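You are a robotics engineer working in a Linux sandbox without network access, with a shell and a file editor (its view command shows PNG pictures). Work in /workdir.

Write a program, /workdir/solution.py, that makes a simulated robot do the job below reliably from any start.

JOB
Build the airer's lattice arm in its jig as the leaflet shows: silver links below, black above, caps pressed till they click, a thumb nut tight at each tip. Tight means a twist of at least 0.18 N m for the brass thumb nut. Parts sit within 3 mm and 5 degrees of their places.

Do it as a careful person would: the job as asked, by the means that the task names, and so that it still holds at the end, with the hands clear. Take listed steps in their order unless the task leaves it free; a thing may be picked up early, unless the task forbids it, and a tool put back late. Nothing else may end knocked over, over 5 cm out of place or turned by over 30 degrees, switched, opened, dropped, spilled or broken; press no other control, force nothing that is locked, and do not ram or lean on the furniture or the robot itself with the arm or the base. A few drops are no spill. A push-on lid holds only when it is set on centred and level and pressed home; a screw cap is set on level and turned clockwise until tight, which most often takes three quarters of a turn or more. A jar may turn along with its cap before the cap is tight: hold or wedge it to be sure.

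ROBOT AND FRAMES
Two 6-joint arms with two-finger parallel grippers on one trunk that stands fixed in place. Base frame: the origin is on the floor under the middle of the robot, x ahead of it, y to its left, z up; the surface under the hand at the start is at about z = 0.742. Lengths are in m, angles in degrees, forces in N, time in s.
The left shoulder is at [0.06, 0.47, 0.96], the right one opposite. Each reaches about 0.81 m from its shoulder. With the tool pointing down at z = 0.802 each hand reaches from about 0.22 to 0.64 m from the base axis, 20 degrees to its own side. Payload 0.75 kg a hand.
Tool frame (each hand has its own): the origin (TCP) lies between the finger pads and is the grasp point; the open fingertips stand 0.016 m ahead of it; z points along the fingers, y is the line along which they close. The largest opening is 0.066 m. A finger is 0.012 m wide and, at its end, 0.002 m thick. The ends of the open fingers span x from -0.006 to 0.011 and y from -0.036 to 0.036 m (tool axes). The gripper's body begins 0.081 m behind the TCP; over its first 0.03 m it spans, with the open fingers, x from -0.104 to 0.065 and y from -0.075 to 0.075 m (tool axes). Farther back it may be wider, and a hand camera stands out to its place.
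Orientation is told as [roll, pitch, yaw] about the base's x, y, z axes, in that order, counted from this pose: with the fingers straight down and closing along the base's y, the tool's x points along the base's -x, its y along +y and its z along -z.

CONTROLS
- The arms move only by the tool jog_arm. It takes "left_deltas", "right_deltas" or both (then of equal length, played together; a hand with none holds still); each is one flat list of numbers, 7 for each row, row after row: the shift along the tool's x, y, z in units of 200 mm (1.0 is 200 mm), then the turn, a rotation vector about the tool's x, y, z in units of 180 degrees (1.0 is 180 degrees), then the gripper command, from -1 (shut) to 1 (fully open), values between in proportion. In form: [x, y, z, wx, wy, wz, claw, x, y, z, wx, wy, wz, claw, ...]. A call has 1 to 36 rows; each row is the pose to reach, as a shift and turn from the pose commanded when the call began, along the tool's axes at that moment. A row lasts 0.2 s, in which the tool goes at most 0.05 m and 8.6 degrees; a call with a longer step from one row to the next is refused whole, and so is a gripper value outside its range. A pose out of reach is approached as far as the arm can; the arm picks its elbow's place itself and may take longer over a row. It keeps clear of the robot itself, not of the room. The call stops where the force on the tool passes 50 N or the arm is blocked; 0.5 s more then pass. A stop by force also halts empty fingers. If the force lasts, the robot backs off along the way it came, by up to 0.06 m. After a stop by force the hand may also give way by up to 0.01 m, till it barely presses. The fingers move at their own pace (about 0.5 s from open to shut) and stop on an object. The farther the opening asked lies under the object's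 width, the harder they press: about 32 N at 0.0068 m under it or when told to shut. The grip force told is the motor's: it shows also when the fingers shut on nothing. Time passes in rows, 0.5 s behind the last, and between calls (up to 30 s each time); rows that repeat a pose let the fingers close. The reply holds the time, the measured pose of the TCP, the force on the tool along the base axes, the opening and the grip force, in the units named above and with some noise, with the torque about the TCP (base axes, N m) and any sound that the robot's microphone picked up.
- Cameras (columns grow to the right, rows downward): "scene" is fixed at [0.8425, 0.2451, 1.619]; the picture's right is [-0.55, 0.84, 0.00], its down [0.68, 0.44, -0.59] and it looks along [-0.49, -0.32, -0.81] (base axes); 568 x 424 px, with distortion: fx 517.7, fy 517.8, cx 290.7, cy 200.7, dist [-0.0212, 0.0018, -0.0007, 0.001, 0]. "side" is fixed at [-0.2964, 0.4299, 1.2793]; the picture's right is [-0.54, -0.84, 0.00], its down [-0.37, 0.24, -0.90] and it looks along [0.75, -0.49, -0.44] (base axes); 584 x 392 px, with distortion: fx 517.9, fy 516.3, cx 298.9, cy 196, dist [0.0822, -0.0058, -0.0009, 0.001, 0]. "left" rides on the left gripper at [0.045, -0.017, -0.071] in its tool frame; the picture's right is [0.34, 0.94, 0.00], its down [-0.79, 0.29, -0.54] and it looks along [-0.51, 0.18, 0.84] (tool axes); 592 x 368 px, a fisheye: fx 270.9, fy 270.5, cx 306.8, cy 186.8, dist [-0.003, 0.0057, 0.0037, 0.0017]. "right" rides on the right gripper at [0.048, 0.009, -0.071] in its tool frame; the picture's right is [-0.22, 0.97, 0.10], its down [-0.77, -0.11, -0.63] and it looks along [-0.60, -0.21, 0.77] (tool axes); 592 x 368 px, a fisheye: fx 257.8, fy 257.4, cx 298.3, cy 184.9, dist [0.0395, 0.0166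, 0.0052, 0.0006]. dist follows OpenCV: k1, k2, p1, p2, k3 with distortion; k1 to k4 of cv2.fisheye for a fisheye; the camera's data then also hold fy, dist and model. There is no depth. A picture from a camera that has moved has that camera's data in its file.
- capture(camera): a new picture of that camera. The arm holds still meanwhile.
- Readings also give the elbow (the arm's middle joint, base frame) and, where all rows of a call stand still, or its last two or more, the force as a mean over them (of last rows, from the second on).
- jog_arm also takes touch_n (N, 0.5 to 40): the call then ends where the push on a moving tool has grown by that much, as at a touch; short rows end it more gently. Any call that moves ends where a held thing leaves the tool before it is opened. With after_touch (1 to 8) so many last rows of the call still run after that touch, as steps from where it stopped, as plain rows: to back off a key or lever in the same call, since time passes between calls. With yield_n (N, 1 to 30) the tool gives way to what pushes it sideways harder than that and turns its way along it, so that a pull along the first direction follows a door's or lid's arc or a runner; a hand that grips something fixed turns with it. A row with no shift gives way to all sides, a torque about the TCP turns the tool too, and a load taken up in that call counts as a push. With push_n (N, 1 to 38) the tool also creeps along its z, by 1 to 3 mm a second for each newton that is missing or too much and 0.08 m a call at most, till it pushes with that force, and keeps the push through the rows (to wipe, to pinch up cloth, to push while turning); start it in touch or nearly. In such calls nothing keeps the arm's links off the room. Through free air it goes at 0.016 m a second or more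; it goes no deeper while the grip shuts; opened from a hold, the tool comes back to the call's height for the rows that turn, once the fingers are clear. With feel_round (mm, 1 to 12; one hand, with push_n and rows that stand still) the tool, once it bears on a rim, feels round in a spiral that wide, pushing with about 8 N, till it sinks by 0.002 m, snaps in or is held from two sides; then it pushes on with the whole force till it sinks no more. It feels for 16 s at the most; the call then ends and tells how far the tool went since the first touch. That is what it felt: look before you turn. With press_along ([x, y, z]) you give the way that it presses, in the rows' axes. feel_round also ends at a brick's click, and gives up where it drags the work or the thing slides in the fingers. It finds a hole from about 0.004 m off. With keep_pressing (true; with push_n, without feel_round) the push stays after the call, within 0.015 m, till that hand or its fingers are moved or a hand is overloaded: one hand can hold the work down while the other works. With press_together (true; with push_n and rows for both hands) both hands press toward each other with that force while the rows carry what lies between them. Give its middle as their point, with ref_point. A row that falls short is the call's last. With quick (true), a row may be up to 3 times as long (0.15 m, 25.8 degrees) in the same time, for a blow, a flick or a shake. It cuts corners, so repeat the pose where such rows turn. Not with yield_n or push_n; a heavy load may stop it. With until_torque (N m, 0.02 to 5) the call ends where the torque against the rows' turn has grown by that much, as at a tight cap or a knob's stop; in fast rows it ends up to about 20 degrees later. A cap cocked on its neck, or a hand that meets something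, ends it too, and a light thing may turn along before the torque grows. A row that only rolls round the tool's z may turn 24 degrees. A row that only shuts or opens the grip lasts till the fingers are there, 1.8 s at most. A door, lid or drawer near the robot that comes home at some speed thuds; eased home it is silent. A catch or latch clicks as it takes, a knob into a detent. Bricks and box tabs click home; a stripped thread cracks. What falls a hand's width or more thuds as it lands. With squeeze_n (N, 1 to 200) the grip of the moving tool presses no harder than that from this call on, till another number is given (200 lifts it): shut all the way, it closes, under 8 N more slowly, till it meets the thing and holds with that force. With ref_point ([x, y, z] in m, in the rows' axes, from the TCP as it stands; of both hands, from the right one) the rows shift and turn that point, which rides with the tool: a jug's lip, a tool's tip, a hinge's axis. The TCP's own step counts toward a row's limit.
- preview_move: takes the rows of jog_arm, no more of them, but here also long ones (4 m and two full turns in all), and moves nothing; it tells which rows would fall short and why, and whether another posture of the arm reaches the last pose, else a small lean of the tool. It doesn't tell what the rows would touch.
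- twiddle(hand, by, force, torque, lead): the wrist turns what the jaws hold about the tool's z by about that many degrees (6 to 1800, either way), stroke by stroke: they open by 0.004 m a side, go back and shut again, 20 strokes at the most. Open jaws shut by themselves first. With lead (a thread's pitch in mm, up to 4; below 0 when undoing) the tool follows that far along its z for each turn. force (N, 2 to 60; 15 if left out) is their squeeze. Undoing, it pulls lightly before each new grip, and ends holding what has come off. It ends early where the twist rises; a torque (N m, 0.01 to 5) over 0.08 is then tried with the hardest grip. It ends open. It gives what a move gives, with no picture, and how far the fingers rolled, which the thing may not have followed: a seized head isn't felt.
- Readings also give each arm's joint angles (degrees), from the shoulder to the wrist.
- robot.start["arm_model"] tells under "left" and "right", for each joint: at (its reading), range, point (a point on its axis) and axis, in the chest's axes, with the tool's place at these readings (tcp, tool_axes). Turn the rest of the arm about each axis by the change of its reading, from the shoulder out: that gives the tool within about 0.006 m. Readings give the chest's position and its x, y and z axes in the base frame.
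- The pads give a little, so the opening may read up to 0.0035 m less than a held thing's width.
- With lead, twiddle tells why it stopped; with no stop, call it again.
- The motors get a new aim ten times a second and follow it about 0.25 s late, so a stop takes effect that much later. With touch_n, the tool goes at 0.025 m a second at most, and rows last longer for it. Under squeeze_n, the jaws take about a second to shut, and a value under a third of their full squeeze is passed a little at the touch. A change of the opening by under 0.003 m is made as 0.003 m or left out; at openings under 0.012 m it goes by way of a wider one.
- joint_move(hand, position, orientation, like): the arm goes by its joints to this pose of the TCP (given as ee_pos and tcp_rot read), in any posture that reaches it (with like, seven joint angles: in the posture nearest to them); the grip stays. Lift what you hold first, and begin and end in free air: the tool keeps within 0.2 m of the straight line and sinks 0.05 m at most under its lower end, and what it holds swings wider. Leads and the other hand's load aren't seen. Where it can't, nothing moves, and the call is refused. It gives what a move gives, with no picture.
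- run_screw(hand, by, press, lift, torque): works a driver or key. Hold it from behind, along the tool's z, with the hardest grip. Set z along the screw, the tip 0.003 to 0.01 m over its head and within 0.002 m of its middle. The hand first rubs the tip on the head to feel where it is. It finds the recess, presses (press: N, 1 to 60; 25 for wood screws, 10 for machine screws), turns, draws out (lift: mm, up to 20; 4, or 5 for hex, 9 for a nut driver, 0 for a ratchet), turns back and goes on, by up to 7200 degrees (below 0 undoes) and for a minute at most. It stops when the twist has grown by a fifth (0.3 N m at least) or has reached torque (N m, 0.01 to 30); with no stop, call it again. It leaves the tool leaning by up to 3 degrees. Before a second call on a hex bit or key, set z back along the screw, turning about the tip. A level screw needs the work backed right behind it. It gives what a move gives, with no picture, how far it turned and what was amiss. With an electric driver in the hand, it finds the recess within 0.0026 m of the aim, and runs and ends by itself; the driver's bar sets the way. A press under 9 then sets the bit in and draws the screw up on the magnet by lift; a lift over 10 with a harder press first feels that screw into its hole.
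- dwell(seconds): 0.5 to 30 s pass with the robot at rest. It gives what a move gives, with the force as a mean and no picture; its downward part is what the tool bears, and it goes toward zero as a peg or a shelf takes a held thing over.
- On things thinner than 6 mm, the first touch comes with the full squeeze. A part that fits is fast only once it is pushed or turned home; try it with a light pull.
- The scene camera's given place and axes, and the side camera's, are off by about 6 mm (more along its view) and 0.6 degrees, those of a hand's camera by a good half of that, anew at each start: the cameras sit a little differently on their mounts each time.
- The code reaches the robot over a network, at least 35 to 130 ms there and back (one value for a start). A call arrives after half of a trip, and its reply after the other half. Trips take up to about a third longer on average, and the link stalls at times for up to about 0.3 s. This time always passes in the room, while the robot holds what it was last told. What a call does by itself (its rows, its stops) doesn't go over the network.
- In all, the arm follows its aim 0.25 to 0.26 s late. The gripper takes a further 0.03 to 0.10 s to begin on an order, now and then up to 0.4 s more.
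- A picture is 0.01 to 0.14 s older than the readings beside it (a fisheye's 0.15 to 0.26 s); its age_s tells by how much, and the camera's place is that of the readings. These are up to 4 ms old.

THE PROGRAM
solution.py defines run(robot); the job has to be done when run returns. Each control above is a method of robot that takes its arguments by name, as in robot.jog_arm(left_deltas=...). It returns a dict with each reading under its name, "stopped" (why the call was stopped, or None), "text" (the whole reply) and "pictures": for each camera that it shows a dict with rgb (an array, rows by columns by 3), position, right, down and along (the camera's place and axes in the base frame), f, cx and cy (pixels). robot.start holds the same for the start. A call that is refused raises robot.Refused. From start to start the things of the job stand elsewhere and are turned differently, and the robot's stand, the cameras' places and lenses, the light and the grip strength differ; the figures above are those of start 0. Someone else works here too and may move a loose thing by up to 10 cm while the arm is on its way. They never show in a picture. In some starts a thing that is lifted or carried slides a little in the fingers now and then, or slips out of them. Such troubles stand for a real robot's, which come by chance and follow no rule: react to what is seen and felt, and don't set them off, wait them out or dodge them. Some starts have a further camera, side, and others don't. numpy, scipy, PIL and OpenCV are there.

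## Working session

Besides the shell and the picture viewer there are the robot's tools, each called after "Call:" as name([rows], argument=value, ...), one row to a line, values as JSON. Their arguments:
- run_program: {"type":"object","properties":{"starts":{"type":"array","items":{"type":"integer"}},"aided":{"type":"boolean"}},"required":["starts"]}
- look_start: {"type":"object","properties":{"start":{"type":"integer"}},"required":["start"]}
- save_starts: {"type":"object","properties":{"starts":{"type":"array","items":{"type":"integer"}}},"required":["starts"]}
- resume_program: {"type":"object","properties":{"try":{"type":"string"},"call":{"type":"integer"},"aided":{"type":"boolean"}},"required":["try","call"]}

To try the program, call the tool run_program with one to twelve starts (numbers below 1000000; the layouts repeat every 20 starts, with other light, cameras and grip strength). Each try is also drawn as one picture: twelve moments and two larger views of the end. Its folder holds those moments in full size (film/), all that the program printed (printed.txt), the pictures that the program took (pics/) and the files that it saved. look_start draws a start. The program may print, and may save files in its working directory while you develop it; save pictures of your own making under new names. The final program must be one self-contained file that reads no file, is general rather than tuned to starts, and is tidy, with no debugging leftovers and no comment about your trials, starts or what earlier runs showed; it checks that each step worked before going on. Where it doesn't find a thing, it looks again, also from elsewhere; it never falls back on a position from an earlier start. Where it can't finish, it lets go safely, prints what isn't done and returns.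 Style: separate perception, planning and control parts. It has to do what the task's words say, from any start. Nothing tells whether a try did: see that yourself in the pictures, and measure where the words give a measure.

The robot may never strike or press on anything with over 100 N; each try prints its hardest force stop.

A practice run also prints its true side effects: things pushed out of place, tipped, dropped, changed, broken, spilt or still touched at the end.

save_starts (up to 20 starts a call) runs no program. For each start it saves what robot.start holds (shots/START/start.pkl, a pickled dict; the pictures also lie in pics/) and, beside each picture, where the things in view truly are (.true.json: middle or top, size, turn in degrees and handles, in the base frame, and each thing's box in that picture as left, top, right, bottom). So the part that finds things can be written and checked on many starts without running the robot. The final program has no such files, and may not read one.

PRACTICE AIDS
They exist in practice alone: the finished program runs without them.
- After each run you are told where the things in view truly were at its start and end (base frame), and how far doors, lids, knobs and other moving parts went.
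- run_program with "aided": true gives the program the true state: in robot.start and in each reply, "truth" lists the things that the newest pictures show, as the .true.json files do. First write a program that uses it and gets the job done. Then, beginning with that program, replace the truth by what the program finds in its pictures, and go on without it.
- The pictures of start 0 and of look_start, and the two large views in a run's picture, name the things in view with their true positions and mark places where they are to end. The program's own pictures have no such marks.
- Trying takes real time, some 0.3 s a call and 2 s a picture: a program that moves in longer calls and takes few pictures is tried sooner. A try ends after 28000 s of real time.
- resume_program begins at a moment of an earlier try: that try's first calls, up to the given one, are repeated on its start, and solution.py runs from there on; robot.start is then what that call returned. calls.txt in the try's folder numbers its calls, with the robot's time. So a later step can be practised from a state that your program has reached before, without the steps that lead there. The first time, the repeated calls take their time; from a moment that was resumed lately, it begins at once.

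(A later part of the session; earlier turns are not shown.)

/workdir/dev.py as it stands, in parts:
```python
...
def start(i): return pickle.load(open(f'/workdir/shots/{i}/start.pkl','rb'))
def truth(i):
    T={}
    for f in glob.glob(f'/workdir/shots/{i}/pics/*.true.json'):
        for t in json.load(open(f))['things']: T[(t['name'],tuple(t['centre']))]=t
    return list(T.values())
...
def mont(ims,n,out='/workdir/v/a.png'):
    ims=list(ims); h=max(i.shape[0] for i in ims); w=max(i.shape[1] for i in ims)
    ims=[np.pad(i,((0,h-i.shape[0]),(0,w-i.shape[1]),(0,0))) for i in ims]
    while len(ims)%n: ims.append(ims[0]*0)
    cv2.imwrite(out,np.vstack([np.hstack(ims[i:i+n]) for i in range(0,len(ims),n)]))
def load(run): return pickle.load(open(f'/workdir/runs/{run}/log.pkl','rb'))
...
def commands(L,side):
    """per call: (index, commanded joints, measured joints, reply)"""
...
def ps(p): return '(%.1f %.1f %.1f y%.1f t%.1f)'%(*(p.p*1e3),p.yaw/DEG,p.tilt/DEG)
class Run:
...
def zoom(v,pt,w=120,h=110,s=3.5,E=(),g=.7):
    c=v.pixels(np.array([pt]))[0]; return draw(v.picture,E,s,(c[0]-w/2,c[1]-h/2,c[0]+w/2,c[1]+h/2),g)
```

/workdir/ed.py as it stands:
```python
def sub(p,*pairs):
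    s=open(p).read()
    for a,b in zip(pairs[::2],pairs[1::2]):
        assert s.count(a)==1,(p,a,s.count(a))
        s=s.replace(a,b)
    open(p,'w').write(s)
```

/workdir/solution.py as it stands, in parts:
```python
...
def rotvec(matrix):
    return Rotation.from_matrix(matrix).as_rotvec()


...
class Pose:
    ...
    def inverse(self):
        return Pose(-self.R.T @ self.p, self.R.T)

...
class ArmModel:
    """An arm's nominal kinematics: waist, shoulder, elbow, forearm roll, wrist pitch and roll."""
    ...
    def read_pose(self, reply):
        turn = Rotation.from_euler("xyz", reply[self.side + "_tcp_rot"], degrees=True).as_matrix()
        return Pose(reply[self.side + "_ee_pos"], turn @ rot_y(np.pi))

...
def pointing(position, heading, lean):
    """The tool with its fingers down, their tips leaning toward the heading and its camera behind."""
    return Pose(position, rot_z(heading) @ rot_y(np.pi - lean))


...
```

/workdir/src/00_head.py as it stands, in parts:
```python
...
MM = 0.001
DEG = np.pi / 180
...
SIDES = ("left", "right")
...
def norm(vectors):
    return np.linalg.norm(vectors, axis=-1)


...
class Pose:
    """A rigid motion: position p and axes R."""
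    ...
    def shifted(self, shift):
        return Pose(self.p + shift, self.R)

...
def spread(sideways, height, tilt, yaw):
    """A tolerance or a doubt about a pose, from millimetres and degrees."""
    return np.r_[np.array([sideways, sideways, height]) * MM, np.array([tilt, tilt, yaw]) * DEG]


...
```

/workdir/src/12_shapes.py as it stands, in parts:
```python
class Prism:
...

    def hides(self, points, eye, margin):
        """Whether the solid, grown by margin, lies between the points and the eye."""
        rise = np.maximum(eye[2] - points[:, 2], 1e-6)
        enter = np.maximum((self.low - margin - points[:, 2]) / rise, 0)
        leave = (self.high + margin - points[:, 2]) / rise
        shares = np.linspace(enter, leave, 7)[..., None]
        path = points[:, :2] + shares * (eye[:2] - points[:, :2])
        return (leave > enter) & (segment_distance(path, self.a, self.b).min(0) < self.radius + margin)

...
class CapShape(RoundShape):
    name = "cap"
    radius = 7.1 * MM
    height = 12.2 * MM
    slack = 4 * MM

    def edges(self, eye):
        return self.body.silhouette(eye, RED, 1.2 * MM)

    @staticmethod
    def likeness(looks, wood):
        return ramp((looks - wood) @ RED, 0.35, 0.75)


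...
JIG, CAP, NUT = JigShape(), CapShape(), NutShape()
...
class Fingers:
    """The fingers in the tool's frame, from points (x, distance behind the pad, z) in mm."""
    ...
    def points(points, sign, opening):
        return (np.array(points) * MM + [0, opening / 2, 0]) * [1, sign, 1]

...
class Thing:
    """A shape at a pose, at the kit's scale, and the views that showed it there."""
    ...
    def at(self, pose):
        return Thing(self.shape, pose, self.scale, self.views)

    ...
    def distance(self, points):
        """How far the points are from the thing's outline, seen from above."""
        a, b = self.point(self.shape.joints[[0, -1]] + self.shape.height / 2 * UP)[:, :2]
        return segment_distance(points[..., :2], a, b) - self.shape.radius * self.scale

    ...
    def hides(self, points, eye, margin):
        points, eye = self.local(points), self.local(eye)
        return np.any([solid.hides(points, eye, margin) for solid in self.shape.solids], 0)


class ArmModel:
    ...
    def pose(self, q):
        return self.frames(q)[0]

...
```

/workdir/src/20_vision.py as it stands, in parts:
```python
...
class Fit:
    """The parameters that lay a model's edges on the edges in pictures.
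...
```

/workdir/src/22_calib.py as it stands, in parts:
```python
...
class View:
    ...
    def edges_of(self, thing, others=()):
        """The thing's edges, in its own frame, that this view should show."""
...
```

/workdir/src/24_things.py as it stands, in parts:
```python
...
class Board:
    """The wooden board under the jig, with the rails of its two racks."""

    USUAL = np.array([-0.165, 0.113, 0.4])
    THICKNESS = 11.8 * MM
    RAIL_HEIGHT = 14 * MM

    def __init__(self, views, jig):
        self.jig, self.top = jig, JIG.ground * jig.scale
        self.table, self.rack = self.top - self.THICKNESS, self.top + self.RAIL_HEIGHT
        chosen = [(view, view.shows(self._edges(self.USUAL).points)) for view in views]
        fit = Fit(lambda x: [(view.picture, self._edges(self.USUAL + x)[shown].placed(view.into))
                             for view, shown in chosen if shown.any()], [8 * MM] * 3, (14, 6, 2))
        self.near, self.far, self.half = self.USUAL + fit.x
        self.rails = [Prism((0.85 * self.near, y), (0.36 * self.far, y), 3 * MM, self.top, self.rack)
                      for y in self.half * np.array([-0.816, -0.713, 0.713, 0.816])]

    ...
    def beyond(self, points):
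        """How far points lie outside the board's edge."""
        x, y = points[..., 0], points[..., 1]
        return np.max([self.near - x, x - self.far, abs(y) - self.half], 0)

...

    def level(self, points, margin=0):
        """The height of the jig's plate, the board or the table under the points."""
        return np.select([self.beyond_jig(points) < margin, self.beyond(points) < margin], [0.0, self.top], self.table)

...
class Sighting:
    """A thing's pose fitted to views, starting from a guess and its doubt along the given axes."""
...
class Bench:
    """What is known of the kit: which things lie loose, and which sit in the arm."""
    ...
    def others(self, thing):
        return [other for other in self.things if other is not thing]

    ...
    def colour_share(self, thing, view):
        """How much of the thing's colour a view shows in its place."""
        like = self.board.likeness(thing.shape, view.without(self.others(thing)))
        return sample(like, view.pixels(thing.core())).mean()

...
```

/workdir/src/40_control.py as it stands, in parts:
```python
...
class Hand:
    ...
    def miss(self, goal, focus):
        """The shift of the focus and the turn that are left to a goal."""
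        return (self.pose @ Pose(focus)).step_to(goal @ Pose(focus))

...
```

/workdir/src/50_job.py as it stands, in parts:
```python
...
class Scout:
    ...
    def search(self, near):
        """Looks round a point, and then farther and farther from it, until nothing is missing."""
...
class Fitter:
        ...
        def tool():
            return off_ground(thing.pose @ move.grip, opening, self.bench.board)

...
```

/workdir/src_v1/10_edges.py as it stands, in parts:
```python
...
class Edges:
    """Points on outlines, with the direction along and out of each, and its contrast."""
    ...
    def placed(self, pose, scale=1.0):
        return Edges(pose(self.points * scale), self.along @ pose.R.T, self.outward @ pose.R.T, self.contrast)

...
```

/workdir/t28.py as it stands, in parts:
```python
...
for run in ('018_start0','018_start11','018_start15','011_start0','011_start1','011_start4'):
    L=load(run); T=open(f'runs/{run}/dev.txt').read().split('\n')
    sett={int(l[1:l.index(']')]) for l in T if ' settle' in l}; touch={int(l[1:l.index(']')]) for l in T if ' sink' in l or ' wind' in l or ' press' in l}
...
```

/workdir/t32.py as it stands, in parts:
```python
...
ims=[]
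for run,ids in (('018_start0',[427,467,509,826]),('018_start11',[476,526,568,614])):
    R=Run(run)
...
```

View /workdir/v/a.png

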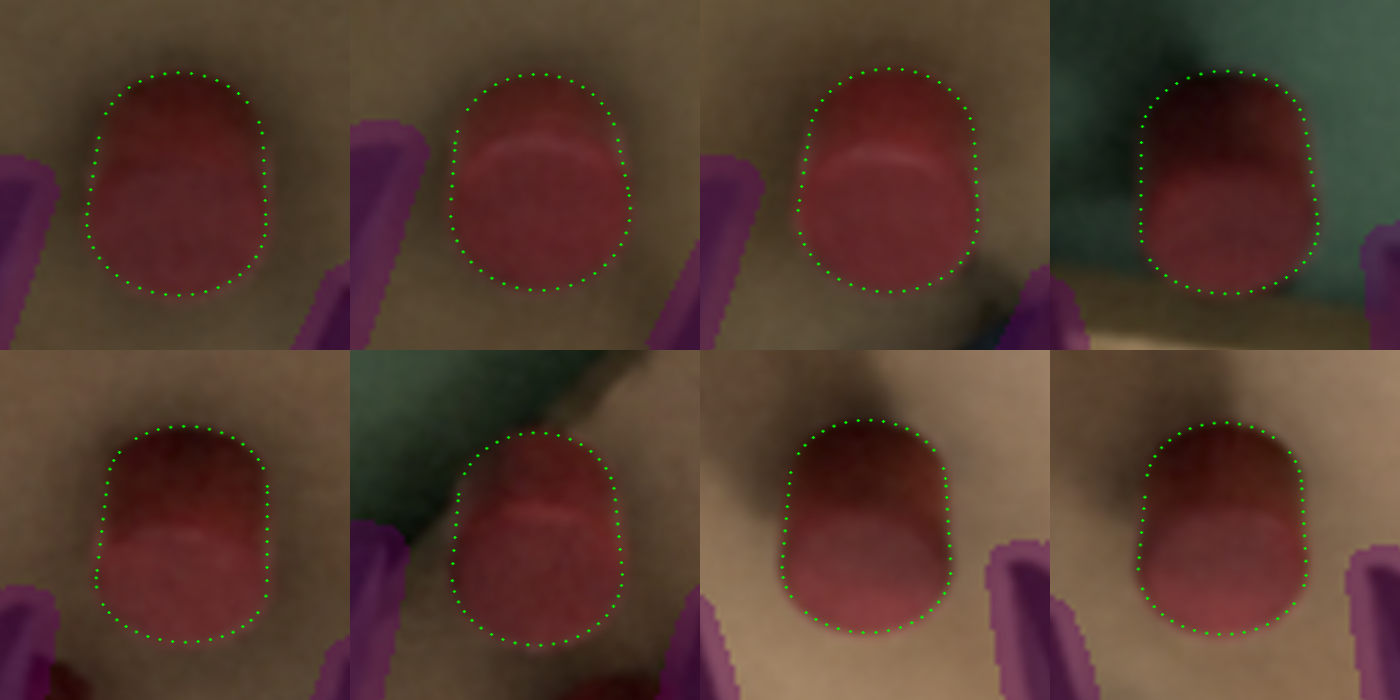

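```bash
cd /workdir && cat > t33.py <<'E'
from dev import *
import re
for run in ('018_start0','018_start11'):
    R=Run(run); ids=[int(re.match(r'\[(\d+)',l).group(1)) for l in open(f'runs/{run}/dev.txt') if 'confirm cap' in l]
    for i in ids:
        v=R[i]; t=min((t for t in v.things if t.shape is CAP),key=lambda t:norm(t.middle-v.tool.p))
        if abs(t.pose.p[2]-JIG.ground*t.scale)>2*MM: continue
        t=t.at(Pose(np.r_[t.pose.p[:2],JIG.ground*t.scale]))
        t=Sighting(t,[v],(),spread(1.5,.01,.01,1)).thing
        E=v.edges_of(t,[o for o in v.things if norm(o.middle-t.middle)>5*MM])
        def model(x):
            P=E.points*[1+x[2]/CAP.radius,1+x[2]/CAP.radius,1+x[3]/CAP.height]
            return [(v.picture,Edges(P,E.along,E.outward,E.contrast).placed(v.into@t.pose.shifted(np.r_[x[:2],0]),t.scale))]
        f=Fit(model,[2*MM]*4,(3,2,2))
        print(run,i,round(norm(v.camera.p-t.middle)*1e3),f.x[:2]*1e3,(f.x[2:]+[CAP.radius,CAP.height])*1e3,f.count,round(f.share,2),round(np.std(f.miss[f.agrees]),2))
E
python t33.py
```

```text
018_start0 424 145 [-0.02  0.07] [ 7.31 12.09] 41 1.0 0.26
018_start0 427 111 [ 0.34 -0.16] [ 7.49 11.32] 48 0.96 0.28
018_start0 463 150 [-0.15  0.05] [ 7.24 12.46] 38 1.0 0.21
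018_start0 467 111 [ 0.13 -0.14] [ 7.32 11.48] 50 1.0 0.24
018_start0 505 146 [-0.02  0.01] [ 7.1  12.31] 36 0.92 0.15
018_start0 509 111 [ 0.1  -0.23] [ 7.33 11.59] 51 1.0 0.37
018_start0 749 145 [-0.21  0.23] [ 6.94 13.32] 40 0.98 0.22
018_start0 752 113 [-0.04  0.03] [ 7.13 12.41] 51 1.0 0.27
018_start0 788 155 [-0.01  0.03] [ 7.03 12.27] 36 0.95 0.21
018_start0 803 157 [ 0.01 -0.01] [ 7.06 12.18] 38 1.0 0.2
018_start0 813 158 [-0.02 -0.01] [ 7.06 12.26] 35 0.97 0.2
018_start0 823 157 [-0.1   0.03] [ 6.98 12.39] 37 1.0 0.15
018_start0 906 147 [ 0.07 -0.07] [ 7.25 12.02] 36 0.95 0.26
018_start0 910 107 [ 0.06 -0.04] [ 7.25 12.18] 50 0.98 0.23
018_start0 956 145 [-0.14 -0.14] [ 6.98 12.95] 34 0.87 0.28
018_start0 960 107 [ 0.11 -0.09] [ 7.25 12.22] 48 0.94 0.25
018_start0 1003 145 [-0.05 -0.17] [ 7.21 12.4 ] 35 0.95 0.26
018_start0 1007 107 [ 0.14 -0.02] [ 7.31 11.95] 49 0.96 0.2
018_start0 1046 147 [-0.02 -0.14] [ 7.18 12.43] 34 0.92 0.28
018_start0 1061 144 [-0.01 -0.1 ] [ 7.26 12.25] 35 0.92 0.16
018_start0 1064 108 [ 0.04 -0.11] [ 7.24 12.24] 47 0.96 0.2
018_start11 473 141 [ 0.04 -0.04] [ 7.32 12.08] 40 0.93 0.31
018_start11 476 113 [-0.12  0.19] [ 6.96 12.94] 44 0.9 0.33
018_start11 523 150 [ 0.02 -0.08] [ 7.4  11.65] 34 0.89 0.24
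018_start11 526 115 [ 0.17 -0.06] [ 7.31 12.48] 49 0.98 0.49
018_start11 565 145 [ 0.07 -0.07] [ 7.27 12.07] 35 0.9 0.15
018_start11 568 112 [0.13 0.03] [ 7.31 11.99] 50 1.0 0.2
018_start11 611 145 [-0.04 -0.1 ] [ 7.13 12.47] 37 0.95 0.29
018_start11 614 112 [0.11 0.04] [ 7.26 12.  ] 51 1.0 0.22
018_start11 664 150 [ 0.03 -0.01] [ 7.3  11.97] 37 1.0 0.26
018_start11 667 112 [ 0.04 -0.11] [ 7.26 12.22] 50 1.0 0.26
018_start11 733 148 [-0.06 -0.04] [ 7.18 12.4 ] 34 0.92 0.14
018_start11 747 148 [ 0.13 -0.01] [ 7.38 11.63] 35 0.92 0.25
018_start11 751 115 [-0.06 -0.16] [ 7.17 12.74] 49 1.0 0.32
```

```bash
cd /workdir && awk -F'[][]' '$2>=850 && $2<=885' runs/018_start11/dev.txt | cut -c1-260 | grep -v settle; cat > t32.py <<'E'
from dev import *
ims=[]
for run,ids in (('018_start11',[853,859,861,863,865,868]),):
    R=Run(run); v=R[853]; t=min((t for t in v.things if t.shape is CAP),key=lambda t:norm(t.middle-v.tool.p)); print(ps(t.pose),sorted(k for k in R.K if 850<k<870))
    for i in sorted(k for k in R.K if 850<k<870):
        v=R[i]
        E=v.edges_of(t).placed(v.into@t.pose,t.scale)
        ims.append(zoom(v,t.middle,80,80,4,[E],g=.8))
mont(ims,3)
E
python t32.py
```

```text
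[851] SNAP 15
[851] === PLAN cap right 58.8 lean 35 [-5.74  0.   20.07] True (-166.5 -33.5 -17.9 y-6.9 t0.0) (-45.2 -108.0 20.5 y90.0 t0.0)
[853] look right True 185 0.93 [ 0.28 -0.22  0.49] [-0.06 -0.05 -0.01]
[853] confirm cap 93 0.6 0.11 [-0.04  0.01  0.11] [-0.01  0.   -0.  ]
[853] !!! TROUBLE the cap is not where it was seen
[858] look right True 250 1.0 [-0.32  0.25  0.01] [0.08 0.06 0.04]
[858] follow cap (-170.0 -36.0 -6.6 y0.0 t0.0) 0.6
[860] look right True 215 0.99 [-0.03  0.14 -0.19] [0.07 0.06 0.  ]
[862] look right True 59 1.0 [-0.3  -0.06 -0.06] [-0.03  0.04  0.02]
[865] look left True 103 0.97 [ 0.3  -0.2   0.02] [ 0.02 -0.   -0.04]
[865] identify cap [(80, 0.71, '(-168.1 -34.6 -17.3 y4.0 t2.6)'), (80, 0.71, '(-168.1 -34.6 -17.3 y4.0 t2.6)'), (80, 0.73, '(-167.9 -34.5 -17.9 y4.0 t0.0)')]
[865]   colour 0.9 (-167.9 -34.5 -17.9 y4.0 t0.0)
[865] === PLAN cap right 6.0 lean 30 [-4.29  0.   20.18] True (-167.9 -34.5 -17.9 y4.0 t0.0) (-45.2 -108.0 20.5 y60.0 t0.0)
[868] look right True 122 0.91 [ 0.27 -0.3   0.27] [-0.1  -0.03 -0.03]
[868] confirm cap 95 0.62 0.38 [ 0.1  -0.1   0.22] [ 0.01  0.   -0.  ]
[868] !!! TROUBLE the cap is not where it was seen
[873] look right True 265 0.98 [-0.27  0.22  0.08] [0.08 0.05 0.04]
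[873] follow cap (-170.0 -36.0 -6.6 y0.0 t0.0) 0.6
[875] look right True 217 0.99 [ 0.23  0.14 -0.17] [0.04 0.04 0.  ]
[877] look right True 58 1.0 [-0.24 -0.06 -0.03] [-0.03  0.03  0.04]
[880] look left True 102 0.95 [ 0.31 -0.11 -0.07] [ 0.04  0.01 -0.02]
[880] identify cap [(74, 0.65, '(-168.3 -34.6 -16.8 y5.4 t2.5)'), (74, 0.65, '(-168.3 -34.6 -16.8 y5.4 t2.5)'), (74, 0.67, '(-168.1 -34.3 -17.9 y5.4 t0.0)')]
[880]   colour 0.9 (-168.1 -34.3 -17.9 y5.4 t0.0)
[880] === PLAN cap right 6.0 lean 30 [-4.29  0.   20.18] True (-168.1 -34.3 -17.9 y5.4 t0.0) (-45.2 -108.0 20.5 y60.0 t0.0)
[883] look right True 126 0.93 [ 0.28 -0.27  0.35] [-0.07 -0.04 -0.03]
[883] confirm cap 88 0.58 0.29 [-0.03 -0.26  0.33] [-0.01  0.01 -0.  ]
[883] !!! TROUBLE the cap is not where it was seen
(-166.5 -33.5 -17.9 y-6.9 t0.0) [853, 858, 860, 862, 865, 868]
```

View /workdir/v/a.png

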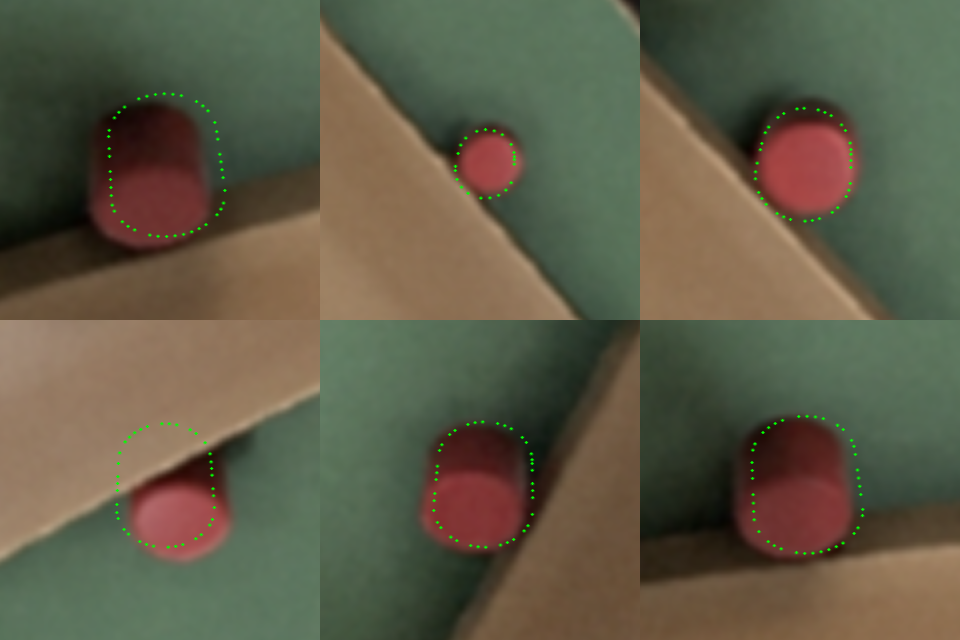

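```bash
cd /workdir && cat > t34.py <<'E'
from dev import *
import re,collections
run=sys.argv[1]; L=load(run)
tags=collections.defaultdict(list)
for l in open(f'runs/{run}/dev.txt'):
    m=re.match(r'\[(\d+)\]\s+(\S+)',l)
    if m: tags[int(m.group(1))].append(m.group(2))
T=collections.Counter(); N=collections.Counter(); t0=0; pend=0
for i,(n,k,r) in enumerate(L[1:],1):
    if n=='capture': N['capture']+=1; pend=1; continue
    rows=len(k.get('left_deltas',k.get('right_deltas',[])))//7
    dt=r['time_s']-t0; t0=r['time_s']; own=rows*.2+.62
    cat='wind' if 'wind' in tags[i] else 'sink' if 'sink' in tags[i] else 'press' if 'press' in tags[i] else 'settle' if rows==1 else 'rows<=4' if rows<=4 else 'rows<=12' if rows<=12 else 'long'
    T[cat]+=min(dt,own); N[cat]+=1; T['cpu' if pend else 'extra '+cat]+=max(0,dt-own); pend=0
for c in T: print(c,N[c],round(T[c]))
print(N['capture'],t0)
E
python t34.py 018_start0; tail -1 runs/018_start0/dev.txt; grep SNAP runs/018_start0/dev.txt | tr '\n' ' '; ls -l --time-style=full-iso runs/018_start0/snap*.pkl | awk '{print $7,$9}' | sort | cut -c1-8,36- | tr '\n' ' '
```

```text
rows<=4 149 184
extra rows<=4 0 21
long 122 654
extra long 0 2
cpu 0 69
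rows<=12 176 349
extra rows<=12 0 4
settle 419 338
extra settle 0 11
sink 237 191
extra sink 0 5
press 26 21
extra press 0 1
wind 145 373
extra wind 0 4
195 2227.4
[1469] cpu 55.556565006
[38] SNAP 0 [80] SNAP 1 [142] SNAP 2 [227] SNAP 3 [259] SNAP 4 [297] SNAP 5 [334] SNAP 6 [380] SNAP 7 [421] SNAP 8 [461] SNAP 9 [503] SNAP 10 [785] SNAP 11 [904] SNAP 12 [954] SNAP 13 [1001] SNAP 14 [1044] SNAP 15 [1097] SNAP 16 [1284] SNAP 17 17:02:25snap38.pkl 17:03:21snap80.pkl 17:04:39snap142.pkl 17:06:50snap227.pkl 17:07:50snap259.pkl 17:09:20snap297.pkl 17:10:41snap334.pkl 17:12:12snap380.pkl 17:14:01snap421.pkl 17:15:36snap461.pkl 17:17:12snap503.pkl 17:24:54snap785.pkl 17:28:13snap904.pkl 17:29:56snap954.pkl 17:31:25snap1001.pkl 17:32:43snap1044.pkl 17:34:14snap1097.pkl 17:53:20snap1284.pkl 
```

```bash
cd /workdir && grep -h -B2 -A3 "robot's body" runs/018_start*/dev.txt | cut -c1-330 | head -60; cat > t35.py <<'E'
from dev import *
for run in ('018_start0','018_start12'):
    L=load(run)
    for side in SIDES:
        A,C=commands(L,side)
        for i,c,q,r in C:
            if "robot's body" in r['text']:
                p=A.pose(c); m=A.pose(q); print(run,i,side,'cmd',p.p*1e3,p.R[:,2],p.R[:,0],'meas',m.p*1e3,c/DEG)
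E
python t35.py
```

```text
[803] look right True 147 0.97 [ 0.42 -0.21  0.13] [-0.03 -0.02 -0.03]
[803] confirm cap 119 0.76 0.8 [ 0.44 -0.43  0.31] [ 0.    0.01 -0.  ]
[805] TEXT jog_arm ["right hand out of reach, approached as far as the arm can: row 7 (row 7: the arm would meet the robot's body; short by 0.005 m and 0.0 degrees)"] None
[805] !!! TROUBLE the right hand was stopped: out of reach
[811] look right True 206 0.93 [-0.27  0.13  0.11] [0.05 0.04 0.02]
[811] === PLAN cap right 2.8 lean 20 [-1.36  0.   20.02] True (-184.2 -11.5 -17.4 y24.3 t0.0) (48.8 0.0 21.5 y45.0 t0.0)
[813] look right True 144 0.94 [ 0.5  -0.2   0.17] [-0.02 -0.03 -0.03]
[813] confirm cap 149 0.76 0.88 [ 0.11 -0.25  0.09] [-0.03  0.01 -0.  ]
[815] TEXT jog_arm ["right hand out of reach, approached as far as the arm can: row 7 (row 7: the arm would meet the robot's body; short by 0.004 m and 0.0 degrees)"] None
[815] !!! TROUBLE the right hand was stopped: out of reach
[821] look right True 208 0.92 [-0.21  0.22  0.15] [0.08 0.02 0.03]
[821] === PLAN cap right 2.8 lean 20 [-1.36  0.   20.02] True (-184.1 -11.8 -17.3 y24.3 t0.0) (48.8 0.0 21.5 y45.0 t0.0)
--
[826] look right True 40 0.62 [ 0.32 -0.06  0.52] [-0.04 -0.1   0.01]
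[826] confirm cap 238 0.82 0.96 [-0.06 -0.14  0.29] [ 0.01  0.01 -0.  ]
[827] TEXT jog_arm ["right hand out of reach, approached as far as the arm can: row 4 (row 4: the arm would meet the robot's body; short by 0.005 m and 0.0 degrees)"] None
[827] !!! TROUBLE the right hand was stopped: out of reach
[833] look right True 204 0.91 [-0.22  0.12  0.1 ] [0.03 0.03 0.03]
[833] follow cap (-186.0 -12.0 -6.9 y0.0 t0.0) 0.6
--
[31] follow short black link (-260.0 252.0 6.9 y90.0 t0.0) 0.49
[34] look left True 110 0.81 [ 0.05  0.12 -0.06] [0.03 0.03 0.03]
[35] TEXT jog_arm ["left hand out of reach, approached as far as the arm can: row 1 (row 1: the arm would meet the robot's body; short by 0.004 m and 0.0 degrees)"] None
[35] REFUSED joint_move it found no way there; nothing moved
[36] cpu 11.84226288
018_start0 805 right cmd [263.03 -33.84 778.18] [ 0.33  0.18 -0.93] [-0.82 -0.44 -0.38] meas [262.9  -34.46 781.16] [ 71.24  33.3  102.49 -30.12  31.31  67.22]
018_start0 815 right cmd [263.72 -33.91 779.46] [ 0.34  0.18 -0.92] [-0.81 -0.44 -0.38] meas [264.34 -34.93 781.61] [ 71.22  33.15 102.49 -30.31  31.43  67.33]
018_start0 827 right cmd [265.56 -27.68 769.9 ] [ 0.34  0.19 -0.92] [-0.81 -0.43 -0.39] meas [264.08 -35.53 774.34] [ 71.13  35.   101.53 -31.3   29.77  68.52]
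018_start12 35 left cmd [173.72 176.26 853.25] [ 0.02  0.52 -0.85] [-0.06 -0.85 -0.52] meas [178.37 252.68 852.2 ] [ -74.64   24.09  104.17    9.27   81.97 -164.68]
```

View /workdir/start0/pics/000_scene.png

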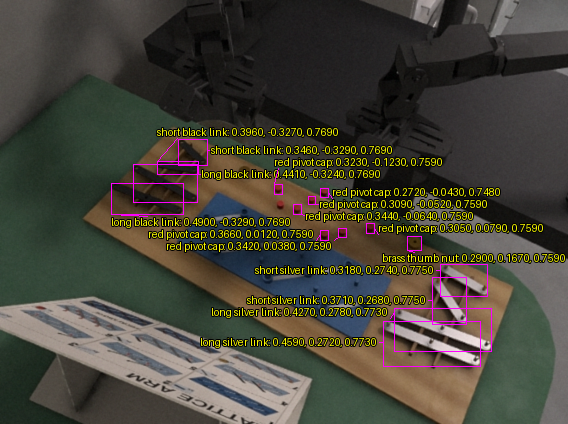

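```bash
cd /workdir && (cat src/*.py; cat <<'E'
def run(robot):
    import re,pickle
    A=ArmModel('right',robot.start); P=A.read_pose(robot.start).inverse(); out=[]
    for y,z,h,l in [(y,z,h,l) for y,z in ((-.05,.77),(-.05,.84),(-.05,.92),(-.3,.79)) for h in (0,30,60,90,150) for l in (0,20,35)]:
        d=[]; xs=.36-np.arange(36)*.007
        for x in xs:
            s=P@pointing((x,y,z),h*DEG,l*DEG); d+=np.r_[s.p/.2,rotvec(s.R)/np.pi,1].tolist()
        try: t=robot.preview_move(right_deltas=d)['text']
        except robot.Refused as e: t=str(e)
        out.append((y,z,h,l,t))
    pickle.dump(out,open('out.pkl','wb'))
E
) > solution.py
```

```text
(no output)
```

Call:
run_program(starts=[0])

```text
start 0: the program ran to its end; ended at 7 s after 60 calls; force stops 0; side effects: none; picture: runs/019_start0/film.png
truly, at the start (base frame, m): long silver link middle [0.459, 0.272, 0.773], turned 99.0 degrees; long silver link middle [0.427, 0.278, 0.773], turned 100.0 degrees; short silver link middle [0.371, 0.268, 0.775], turned 57.0 degrees; short silver link middle [0.318, 0.274, 0.775], turned -93.0 degrees; long black link middle [0.49, -0.329, 0.769], turned 99.0 degrees; long black link middle [0.441, -0.324, 0.769], turned 92.0 degrees; short black link middle [0.396, -0.327, 0.769], turned -69.0 degrees; short black link middle [0.346, -0.329, 0.769], turned -104.0 degrees; red pivot cap middle [0.305, 0.079, 0.759], turned -165.0 degrees; red pivot cap middle [0.272, -0.043, 0.748], turned 62.0 degrees; red pivot cap middle [0.309, -0.052, 0.759], turned -50.0 degrees; red pivot cap middle [0.323, -0.123, 0.759], turned -29.0 degrees; red pivot cap middle [0.342, 0.038, 0.759], turned 68.0 degrees; red pivot cap middle [0.366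, 0.012, 0.759], turned 56.0 degrees; brass thumb nut middle [0.29, 0.167, 0.759], turned 177.0 degrees; red pivot cap middle [0.344, -0.064, 0.759], turned -175.0 degrees
truly, at the end (base frame, m): long silver link middle [0.459, 0.272, 0.773], turned 99.0 degrees; long silver link middle [0.427, 0.278, 0.773], turned 100.0 degrees; short silver link middle [0.371, 0.268, 0.775], turned 57.0 degrees; short silver link middle [0.318, 0.274, 0.775], turned -93.0 degrees; long black link middle [0.49, -0.329, 0.769], turned 99.0 degrees; long black link middle [0.441, -0.324, 0.769], turned 92.0 degrees; short black link middle [0.396, -0.327, 0.769], turned -69.0 degrees; short black link middle [0.346, -0.329, 0.769], turned -104.0 degrees; red pivot cap middle [0.305, 0.079, 0.759], turned -165.0 degrees; red pivot cap middle [0.272, -0.043, 0.748], turned 62.0 degrees; red pivot cap middle [0.309, -0.052, 0.759], turned -50.0 degrees; red pivot cap middle [0.323, -0.123, 0.759], turned -29.0 degrees; red pivot cap middle [0.342, 0.038, 0.759], turned 68.0 degrees; red pivot cap middle [0.366, 0.012, 0.759], turned 56.0 degrees; brass thumb nut middle [0.29, 0.167, 0.759], turned 177.0 degrees; red pivot cap middle [0.344, -0.064, 0.759], turned -175.0 degrees
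```

```bash
cd /workdir && python -c "
import pickle
o=pickle.load(open('runs/019_start0/out.pkl','rb'))
print(o[4][4][:1500]); print(o[0][4][:600])
"
```

```text
right hand would fall short: row 16, 17, 18, 19, 20, 21, 22, 23, 24, 25, 26, 27, 28, 29, 30, 31, 32, 33, 34, 35, 36 (row 16: the arm would meet the robot's body; short by 0.003 m and 0.0 degrees; no clear posture reaches the last pose from here)
right hand would fall short: row 24, 25, 26, 27, 28, 29, 30, 31, 32, 33, 34, 35, 36 (row 24: the arm would meet the robot's body; short by 0.004 m and 0.0 degrees; no clear posture reaches the last pose from here)
```

```bash
cd /workdir && cat > t36.py <<'E'
from dev import *
import re
o=pickle.load(open('runs/019_start0/out.pkl','rb')); A=ArmModel('right',start(0))
for y,z,h,l,t in o:
    m=re.search(r"\(row (\d+): ([^;]*); short by (\S+) m",t)
    if not m: print(y,z,h,l,t[:60]); continue
    x=.36-(int(m.group(1))-1)*.007+float(m.group(3)); P=pointing((x,y,z),h*DEG,l*DEG)
    if 'body' not in m.group(2): print(y,z,h,l,round(x,3),m.group(2)[:40]); continue
    B=P(Fingers.BODY); k=B[:,0].argmin()
    print(y,z,h,l,round(x,3),'body',B[k]*1e3,'wrist',P((0,0,-A.hand))*1e3,'mid',P((0,0,-.1))*1e3)
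print(A.hand)
E
python t36.py
```

```text
-0.05 0.77 0 0 0.203 body [ 138. -125.  851.] wrist [203.   -50.   969.73] mid [203. -50. 870.]
-0.05 0.77 0 20 0.264 body [ 175.22 -125.    823.88] wrist [195.69 -50.   957.68] mid [229.8  -50.   863.97]
-0.05 0.77 0 35 0.276 body [ 176.3  -125.    799.07] wrist [161.44 -50.   933.61] mid [218.64 -50.   851.92]
-0.05 0.77 30 0 0.228 body [134.21 -17.55 851.  ] wrist [228.   -50.   969.73] mid [228. -50. 870.]
-0.05 0.77 30 20 0.258 body [143.61 -29.44 823.88] wrist [198.84 -84.16 957.68] mid [228.38 -67.1  863.97]
-0.05 0.77 30 35 0.27 body [146.15 -34.9  799.07] wrist [ 170.79 -107.28  933.61] mid [220.33 -78.68 851.92]
-0.05 0.77 60 0 0.24 body [142.55 -68.79 851.  ] wrist [240.   -50.   969.73] mid [240. -50. 870.]
-0.05 0.77 60 20 0.248 body [138.66 -89.39 823.88] wrist [ 213.84 -109.16  957.68] mid [230.9  -79.62 863.97]
-0.05 0.77 60 35 0.316 the arm can't take that pose from this p
-0.05 0.77 90 0 0.235 body [160.  54. 851.] wrist [235.   -50.   969.73] mid [235. -50. 870.]
-0.05 0.77 90 20 0.235 body [160.    20.02 881.69] wrist [ 235.   -118.31  957.68] mid [235.   -84.2  863.97]
-0.05 0.77 90 35 0.251 body [176.   -11.27 896.  ] wrist [ 251.   -164.56  933.61] mid [ 251.   -107.36  851.92]
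-0.05 0.77 150 0 0.228 body [100.43 -62.95 851.  ] wrist [228.   -50.   969.73] mid [228. -50. 870.]
-0.05 0.77 150 20 0.212 body [113.86 -79.94 881.69] wrist [271.16 -84.16 957.68] mid [241.62 -67.1  863.97]
-0.05 0.77 150 35 0.202 body [130.96 -95.59 896.  ] wrist [ 301.21 -107.28  933.61] mid [251.67 -78.68 851.92]
-0.05 0.84 0 0 0.185 body [ 120. -125.  921.] wrist [ 185.    -50.   1039.73] mid [185. -50. 940.]
-0.05 0.84 0 20 0.181 body [  92.22 -125.    893.88] wrist [ 112.69  -50.   1027.68] mid [146.8  -50.   933.97]
-0.05 0.84 0 35 0.181 body [  81.3  -125.    869.07] wrist [  66.44  -50.   1003.61] mid [123.64 -50.   921.92]
-0.05 0.84 30 0 0.202 body [108.21 -17.55 921.  ] wrist [ 202.    -50.   1039.73] mid [202. -50. 940.]
-0.05 0.84 30 20 0.199 body [ 84.61 -29.44 893.88] wrist [ 139.84  -84.16 1027.68] mid [169.38 -67.1  933.97]
-0.05 0.84 30 35 0.197 body [ 73.15 -34.9  869.07] wrist [  97.79 -107.28 1003.61] mid [147.33 -78.68 921.92]
-0.05 0.84 60 0 0.211 body [113.55 -68.79 921.  ] wrist [ 211.    -50.   1039.73] mid [211. -50. 940.]
-0.05 0.84 60 20 0.21 body [100.66 -89.39 893.88] wrist [ 175.84 -109.16 1027.68] mid [192.9  -79.62 933.97]
-0.05 0.84 60 35 0.21 body [ 95.2  -98.85 869.07] wrist [ 152.72 -149.21 1003.61] mid [181.32 -99.67 921.92]
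-0.05 0.84 90 0 0.211 body [136.  54. 921.] wrist [ 211.    -50.   1039.73] mid [211. -50. 940.]
-0.05 0.84 90 20 0.213 body [138.    20.02 951.69] wrist [ 213.   -118.31 1027.68] mid [213.   -84.2  933.97]
-0.05 0.84 90 35 0.213 body [138.   -11.27 966.  ] wrist [ 213.   -164.56 1003.61] mid [ 213.   -107.36  921.92]
-0.05 0.84 150 0 0.195 body [ 67.43 -62.95 921.  ] wrist [ 195.    -50.   1039.73] mid [195. -50. 940.]
-0.05 0.84 150 20 0.201 body [102.86 -79.94 951.69] wrist [ 260.16  -84.16 1027.68] mid [230.62 -67.1  933.97]
-0.05 0.84 150 35 0.203 body [131.96 -95.59 966.  ] wrist [ 302.21 -107.28 1003.61] mid [252.67 -78.68 921.92]
-0.05 0.92 0 0 every row is in reach
-0.05 0.92 0 20 every row is in reach
-0.05 0.92 0 35 every row is in reach
-0.05 0.92 30 0 every row is in reach
-0.05 0.92 30 20 every row is in reach
-0.05 0.92 30 35 every row is in reach
-0.05 0.92 60 0 every row is in reach
-0.05 0.92 60 20 every row is in reach
-0.05 0.92 60 35 every row is in reach
-0.05 0.92 90 0 every row is in reach
-0.05 0.92 90 20 every row is in reach
-0.05 0.92 90 35 every row is in reach
-0.05 0.92 150 0 every row is in reach
-0.05 0.92 150 20 every row is in reach
-0.05 0.92 150 35 every row is in reach
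-0.3 0.79 0 0 0.2 body [ 135. -375.  871.] wrist [ 200.   -300.    989.73] mid [ 200. -300.  890.]
-0.3 0.79 0 20 0.219 body [ 130.22 -375.    843.88] wrist [ 150.69 -300.    977.68] mid [ 184.8  -300.    883.97]
-0.3 0.79 0 35 0.276 body [ 176.3  -375.    819.07] wrist [ 161.44 -300.    953.61] mid [ 218.64 -300.    871.92]
-0.3 0.79 30 0 0.223 body [ 129.21 -267.55  871.  ] wrist [ 223.   -300.    989.73] mid [ 223. -300.  890.]
-0.3 0.79 30 20 0.243 body [ 128.61 -279.44  843.88] wrist [ 183.84 -334.16  977.68] mid [ 213.38 -317.1   883.97]
-0.3 0.79 30 35 0.395 the arm can't take that pose from this p
-0.3 0.79 60 0 0.236 body [ 138.55 -318.79  871.  ] wrist [ 236.   -300.    989.73] mid [ 236. -300.  890.]
-0.3 0.79 60 20 0.249 body [ 139.66 -339.39  843.88] wrist [ 214.84 -359.16  977.68] mid [ 231.9  -329.62  883.97]
-0.3 0.79 60 35 0.253 body [ 138.2  -348.85  819.07] wrist [ 195.72 -399.21  953.61] mid [ 224.32 -349.67  871.92]
-0.3 0.79 90 0 0.234 body [ 159. -196.  871.] wrist [ 234.   -300.    989.73] mid [ 234. -300.  890.]
-0.3 0.79 90 20 0.235 body [ 160.   -229.98  901.69] wrist [ 235.   -368.31  977.68] mid [ 235.   -334.2   883.97]
-0.3 0.79 90 35 0.236 body [ 161.   -261.27  916.  ] wrist [ 236.   -414.56  953.61] mid [ 236.   -357.36  871.92]
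-0.3 0.79 150 0 0.224 body [  96.43 -312.95  871.  ] wrist [ 224.   -300.    989.73] mid [ 224. -300.  890.]
-0.3 0.79 150 20 0.211 body [ 112.86 -329.94  901.69] wrist [ 270.16 -334.16  977.68] mid [ 240.62 -317.1   883.97]
-0.3 0.79 150 35 0.203 body [ 131.96 -345.59  916.  ] wrist [ 302.21 -357.28  953.61] mid [ 252.67 -328.68  871.92]
0.19972546157162835
```

```bash
cd /workdir && cat > t36.py <<'E'
from dev import *
import re
o=pickle.load(open('runs/019_start0/out.pkl','rb'))
PT=np.concatenate([np.linspace(a,b,8)*[1,s,1] for s in(1,-1) for a,b in[((10,36,16),(28,60,-45)),((28,60,-45),(28,60,-100)),((-6,36,16),(-31,60,-70)),((66,25,-75),(66,25,-110))]])*MM
res=[]
for y,z,h,l,t in o:
    m=re.search(r"\(row (\d+): ([^;]*); short by (\S+) m",t)
    if not m or 'body' not in m.group(2): continue
    x=.36-(int(m.group(1))-1)*.007+float(m.group(3)); P=pointing((x,y,z),h*DEG,l*DEG)
    B=P(PT); res.append((z,h,l,round(B[B[:,2]<.835][:,0].min()*1e3)))
print(res)
X=[(t['centre'][0],t['name'][:9],i) for i in range(20) for t in truth(i)]; print(sorted(X)[:14])
E
python t36.py
```

```text
[(0.77, 0, 0, 175), (0.77, 0, 20, 171), (0.77, 0, 35, 159), (0.77, 30, 0, 174), (0.77, 30, 20, 165), (0.77, 30, 35, 156), (0.77, 60, 0, 174), (0.77, 60, 20, 170), (0.77, 90, 0, 175), (0.77, 90, 20, 175), (0.77, 90, 35, 191), (0.77, 150, 0, 176), (0.77, 150, 20, 178), (0.77, 150, 35, 172), (0.84, 0, 0, 172), (0.84, 0, 20, 172), (0.84, 0, 35, 168), (0.84, 30, 0, 171), (0.84, 30, 20, 171), (0.84, 30, 35, 164), (0.84, 60, 0, 171), (0.84, 60, 20, 171), (0.84, 60, 35, 166), (0.84, 90, 0, 172), (0.84, 90, 20, 174), (0.84, 90, 35, 170), (0.84, 150, 0, 172), (0.84, 150, 20, 173), (0.84, 150, 35, 173), (0.79, 0, 0, 175), (0.79, 0, 20, 175), (0.79, 0, 35, 165), (0.79, 30, 0, 173), (0.79, 30, 20, 175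), (0.79, 60, 0, 174), (0.79, 60, 20, 175), (0.79, 60, 35, 170), (0.79, 90, 0, 177), (0.79, 90, 20, 175), (0.79, 90, 35, 176), (0.79, 150, 0, 182), (0.79, 150, 20, 179), (0.79, 150, 35, 173)]
[(0.257, 'red pivot', 16), (0.259, 'red pivot', 11), (0.261, 'red pivot', 3), (0.263, 'red pivot', 16), (0.266, 'red pivot', 11), (0.266, 'red pivot', 19), (0.267, 'red pivot', 12), (0.268, 'red pivot', 6), (0.268, 'red pivot', 19), (0.27, 'red pivot', 15), (0.271, 'brass thu', 11), (0.272, 'red pivot', 0), (0.272, 'red pivot', 13), (0.273, 'brass thu', 16)]
```

```bash
cd /workdir && cp -r src src_v2 && python - <<'E'
from ed import sub
sub('src/12_shapes.py','radius = 7.1 * MM','radius = 7.3 * MM')
sub('src/24_things.py',
'''    RAIL_HEIGHT = 14 * MM

''','''    RAIL_HEIGHT = 14 * MM
    pose = Pose()

''',
'''    def level(self, points, margin=0):''','''    def hides(self, points, eye, margin):
        share = (self.top - points[:, 2:]) / (eye[2] - points[:, 2:])
        return (points[:, 2] < self.top - 2 * MM) & (self.beyond(points + share * (eye - points)) < margin + MM)

    def level(self, points, margin=0):''')
E
cat > t37.py <<'E'
from dev import *
import re
def board_of(R,sc):
    K=sorted(R.K); V=[R[i] for i in (K[3],K[4],K[9],K[10])]; return Board(V,Thing(JIG,Pose(),sc))
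for run in sys.argv[1:]:
    R=Run(run); B=None
    for l in open(f'runs/{run}/dev.txt'):
        m=re.match(r'\[(\d+)\] confirm ([a-z ]+) \d+ \S+ (\S+)',l)
        if not m: continue
        i=int(m.group(1)); v=R[i]; t=min((t for t in v.things if t.shape.name==m.group(2)),key=lambda t:t.distance(v.tool(Fingers.PAD)))
        B=B or Bench(board_of(R,t.scale)); B.loose=v.things
        S=Sighting(t,[v],[B.board]+B.others(t),spread(1.5,.05,.05,1),((6,3),(2,)))
        if float(m.group(3))<.7 or S.share<.8: print(i,t.shape.name,m.group(3),'|',S.count,round(S.share,2),S.step[:2]*1e3,round(S.step[5]/DEG,1),'col',round(B.colour_share(S.thing,v),2))
E
python t37.py 018_start0 018_start11 018_start15
```

```text
509 cap 0.69 | 51 0.98 [0.4  0.46] -0.0 col 0.4
714 cap 0.66 | 24 0.62 [-0.25  1.02] 0.0 col 0.4
717 cap 0.46 | 31 0.65 [-0.29  1.23] 0.0 col 0.4
788 cap 0.2 | 40 1.0 [ 0.91 -1.55] -0.0 col 0.4
843 cap 0.92 | 32 0.76 [ 0.22 -0.04] 0.0 col 0.4
846 cap 0.85 | 41 0.76 [ 0.06 -0.46] -0.0 col 0.4
960 cap 0.65 | 50 0.94 [ 0.32 -1.03] -0.0 col 0.4
1003 cap 0.54 | 36 0.92 [-0.65 -0.95] -0.0 col 0.4
1046 cap 0.41 | 34 0.89 [-0.74 -1.36] 0.0 col 0.4
173 short silver link 0.54 | 103 0.89 [0.71 0.09] -0.4 col 0.4
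252 long black link 0.1 | 141 0.86 [1.28 0.19] 0.1 col 0.4
320 long black link 0.55 | 162 1.0 [-1.    0.14] 0.1 col 0.4
367 short black link 0.8 | 80 0.75 [0.54 0.9 ] 0.5 col 0.4
526 cap 0.68 | 48 0.94 [ 0.95 -0.28] 0.0 col 0.4
568 cap 0.68 | 52 1.0 [ 0.42 -0.99] -0.0 col 0.4
719 cap 0.0 | 0 0.0 [0. 0.] 0.0 col 0.4
733 cap 0.49 | 34 0.92 [-0.39 -1.32] 0.0 col 0.4
801 cap 0.44 | 32 0.89 [ 0.23 -1.05] 0.0 col 0.4
853 cap 0.11 | 43 1.0 [ 0.55 -2.5 ] -0.0 col 0.4
868 cap 0.38 | 41 0.98 [ 1.36 -0.7 ] -0.0 col 0.4
883 cap 0.29 | 42 1.0 [ 1.6  -0.99] -0.0 col 0.4
898 cap 0.31 | 42 1.0 [ 1.46 -0.76] -0.0 col 0.4
913 cap 0.29 | 42 1.0 [ 1.42 -1.32] -0.0 col 0.4
928 cap 0.26 | 42 0.98 [ 1.5  -1.56] -0.0 col 0.4
943 cap 0.27 | 45 1.0 [ 1.67 -1.44] -0.0 col 0.4
958 cap 0.2 | 44 1.0 [ 1.87 -1.25] -0.0 col 0.4
973 cap 0.28 | 40 0.93 [ 1.48 -1.45] -0.0 col 0.4
988 cap 0.35 | 41 1.0 [ 1.11 -1.  ] -0.0 col 0.4
1003 cap 0.21 | 44 1.0 [ 2.29 -0.8 ] -0.0 col 0.4
1018 cap 0.47 | 38 1.0 [ 1.07 -0.87] -0.0 col 0.4
44 long silver link 0.64 | 124 0.78 [0.39 0.07] -0.2 col 0.4
140 short silver link 0.09 | 109 0.89 [ 1.12 -0.16] -0.2 col 0.4
157 short silver link 0.42 | 107 0.87 [0.82 0.3 ] -0.2 col 0.4
235 short silver link 0.06 | 111 0.92 [1.54 0.52] 0.1 col 0.4
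252 short silver link 0.12 | 110 0.91 [ 0.97 -0.09] 0.1 col 0.4
265 short silver link 0.62 | 108 0.93 [ 0.52 -0.45] 0.2 col 0.4
269 short silver link 0.68 | 114 0.94 [ 0.84 -0.07] 0.3 col 0.4
388 short black link 0.13 | 110 0.96 [-1.69 -0.84] -0.1 col 0.4
402 short black link 0.75 | 91 0.78 [-0.1   0.01] -0.2 col 0.4
438 short black link 0.21 | 78 0.66 [ 0.67 -0.39] -0.1 col 0.4
453 short black link 0.17 | 78 0.66 [ 0.72 -0.81] -0.2 col 0.4
468 short black link 0.18 | 82 0.69 [ 0.79 -0.95] 0.0 col 0.4
485 short black link 0.22 | 82 0.69 [ 0.72 -1.04] -0.1 col 0.4
500 short black link 0.19 | 75 0.65 [ 0.67 -1.17] -0.1 col 0.4
515 short black link 0.17 | 79 0.68 [ 0.68 -0.99] -0.2 col 0.4
530 short black link 0.17 | 86 0.72 [ 0.78 -0.99] -0.1 col 0.4
546 short black link 0.18 | 85 0.72 [ 0.73 -1.17] 0.0 col 0.4
561 short black link 0.2 | 84 0.71 [ 0.73 -0.93] 0.1 col 0.4
576 short black link 0.25 | 89 0.75 [ 0.7  -1.31] -0.1 col 0.4
```

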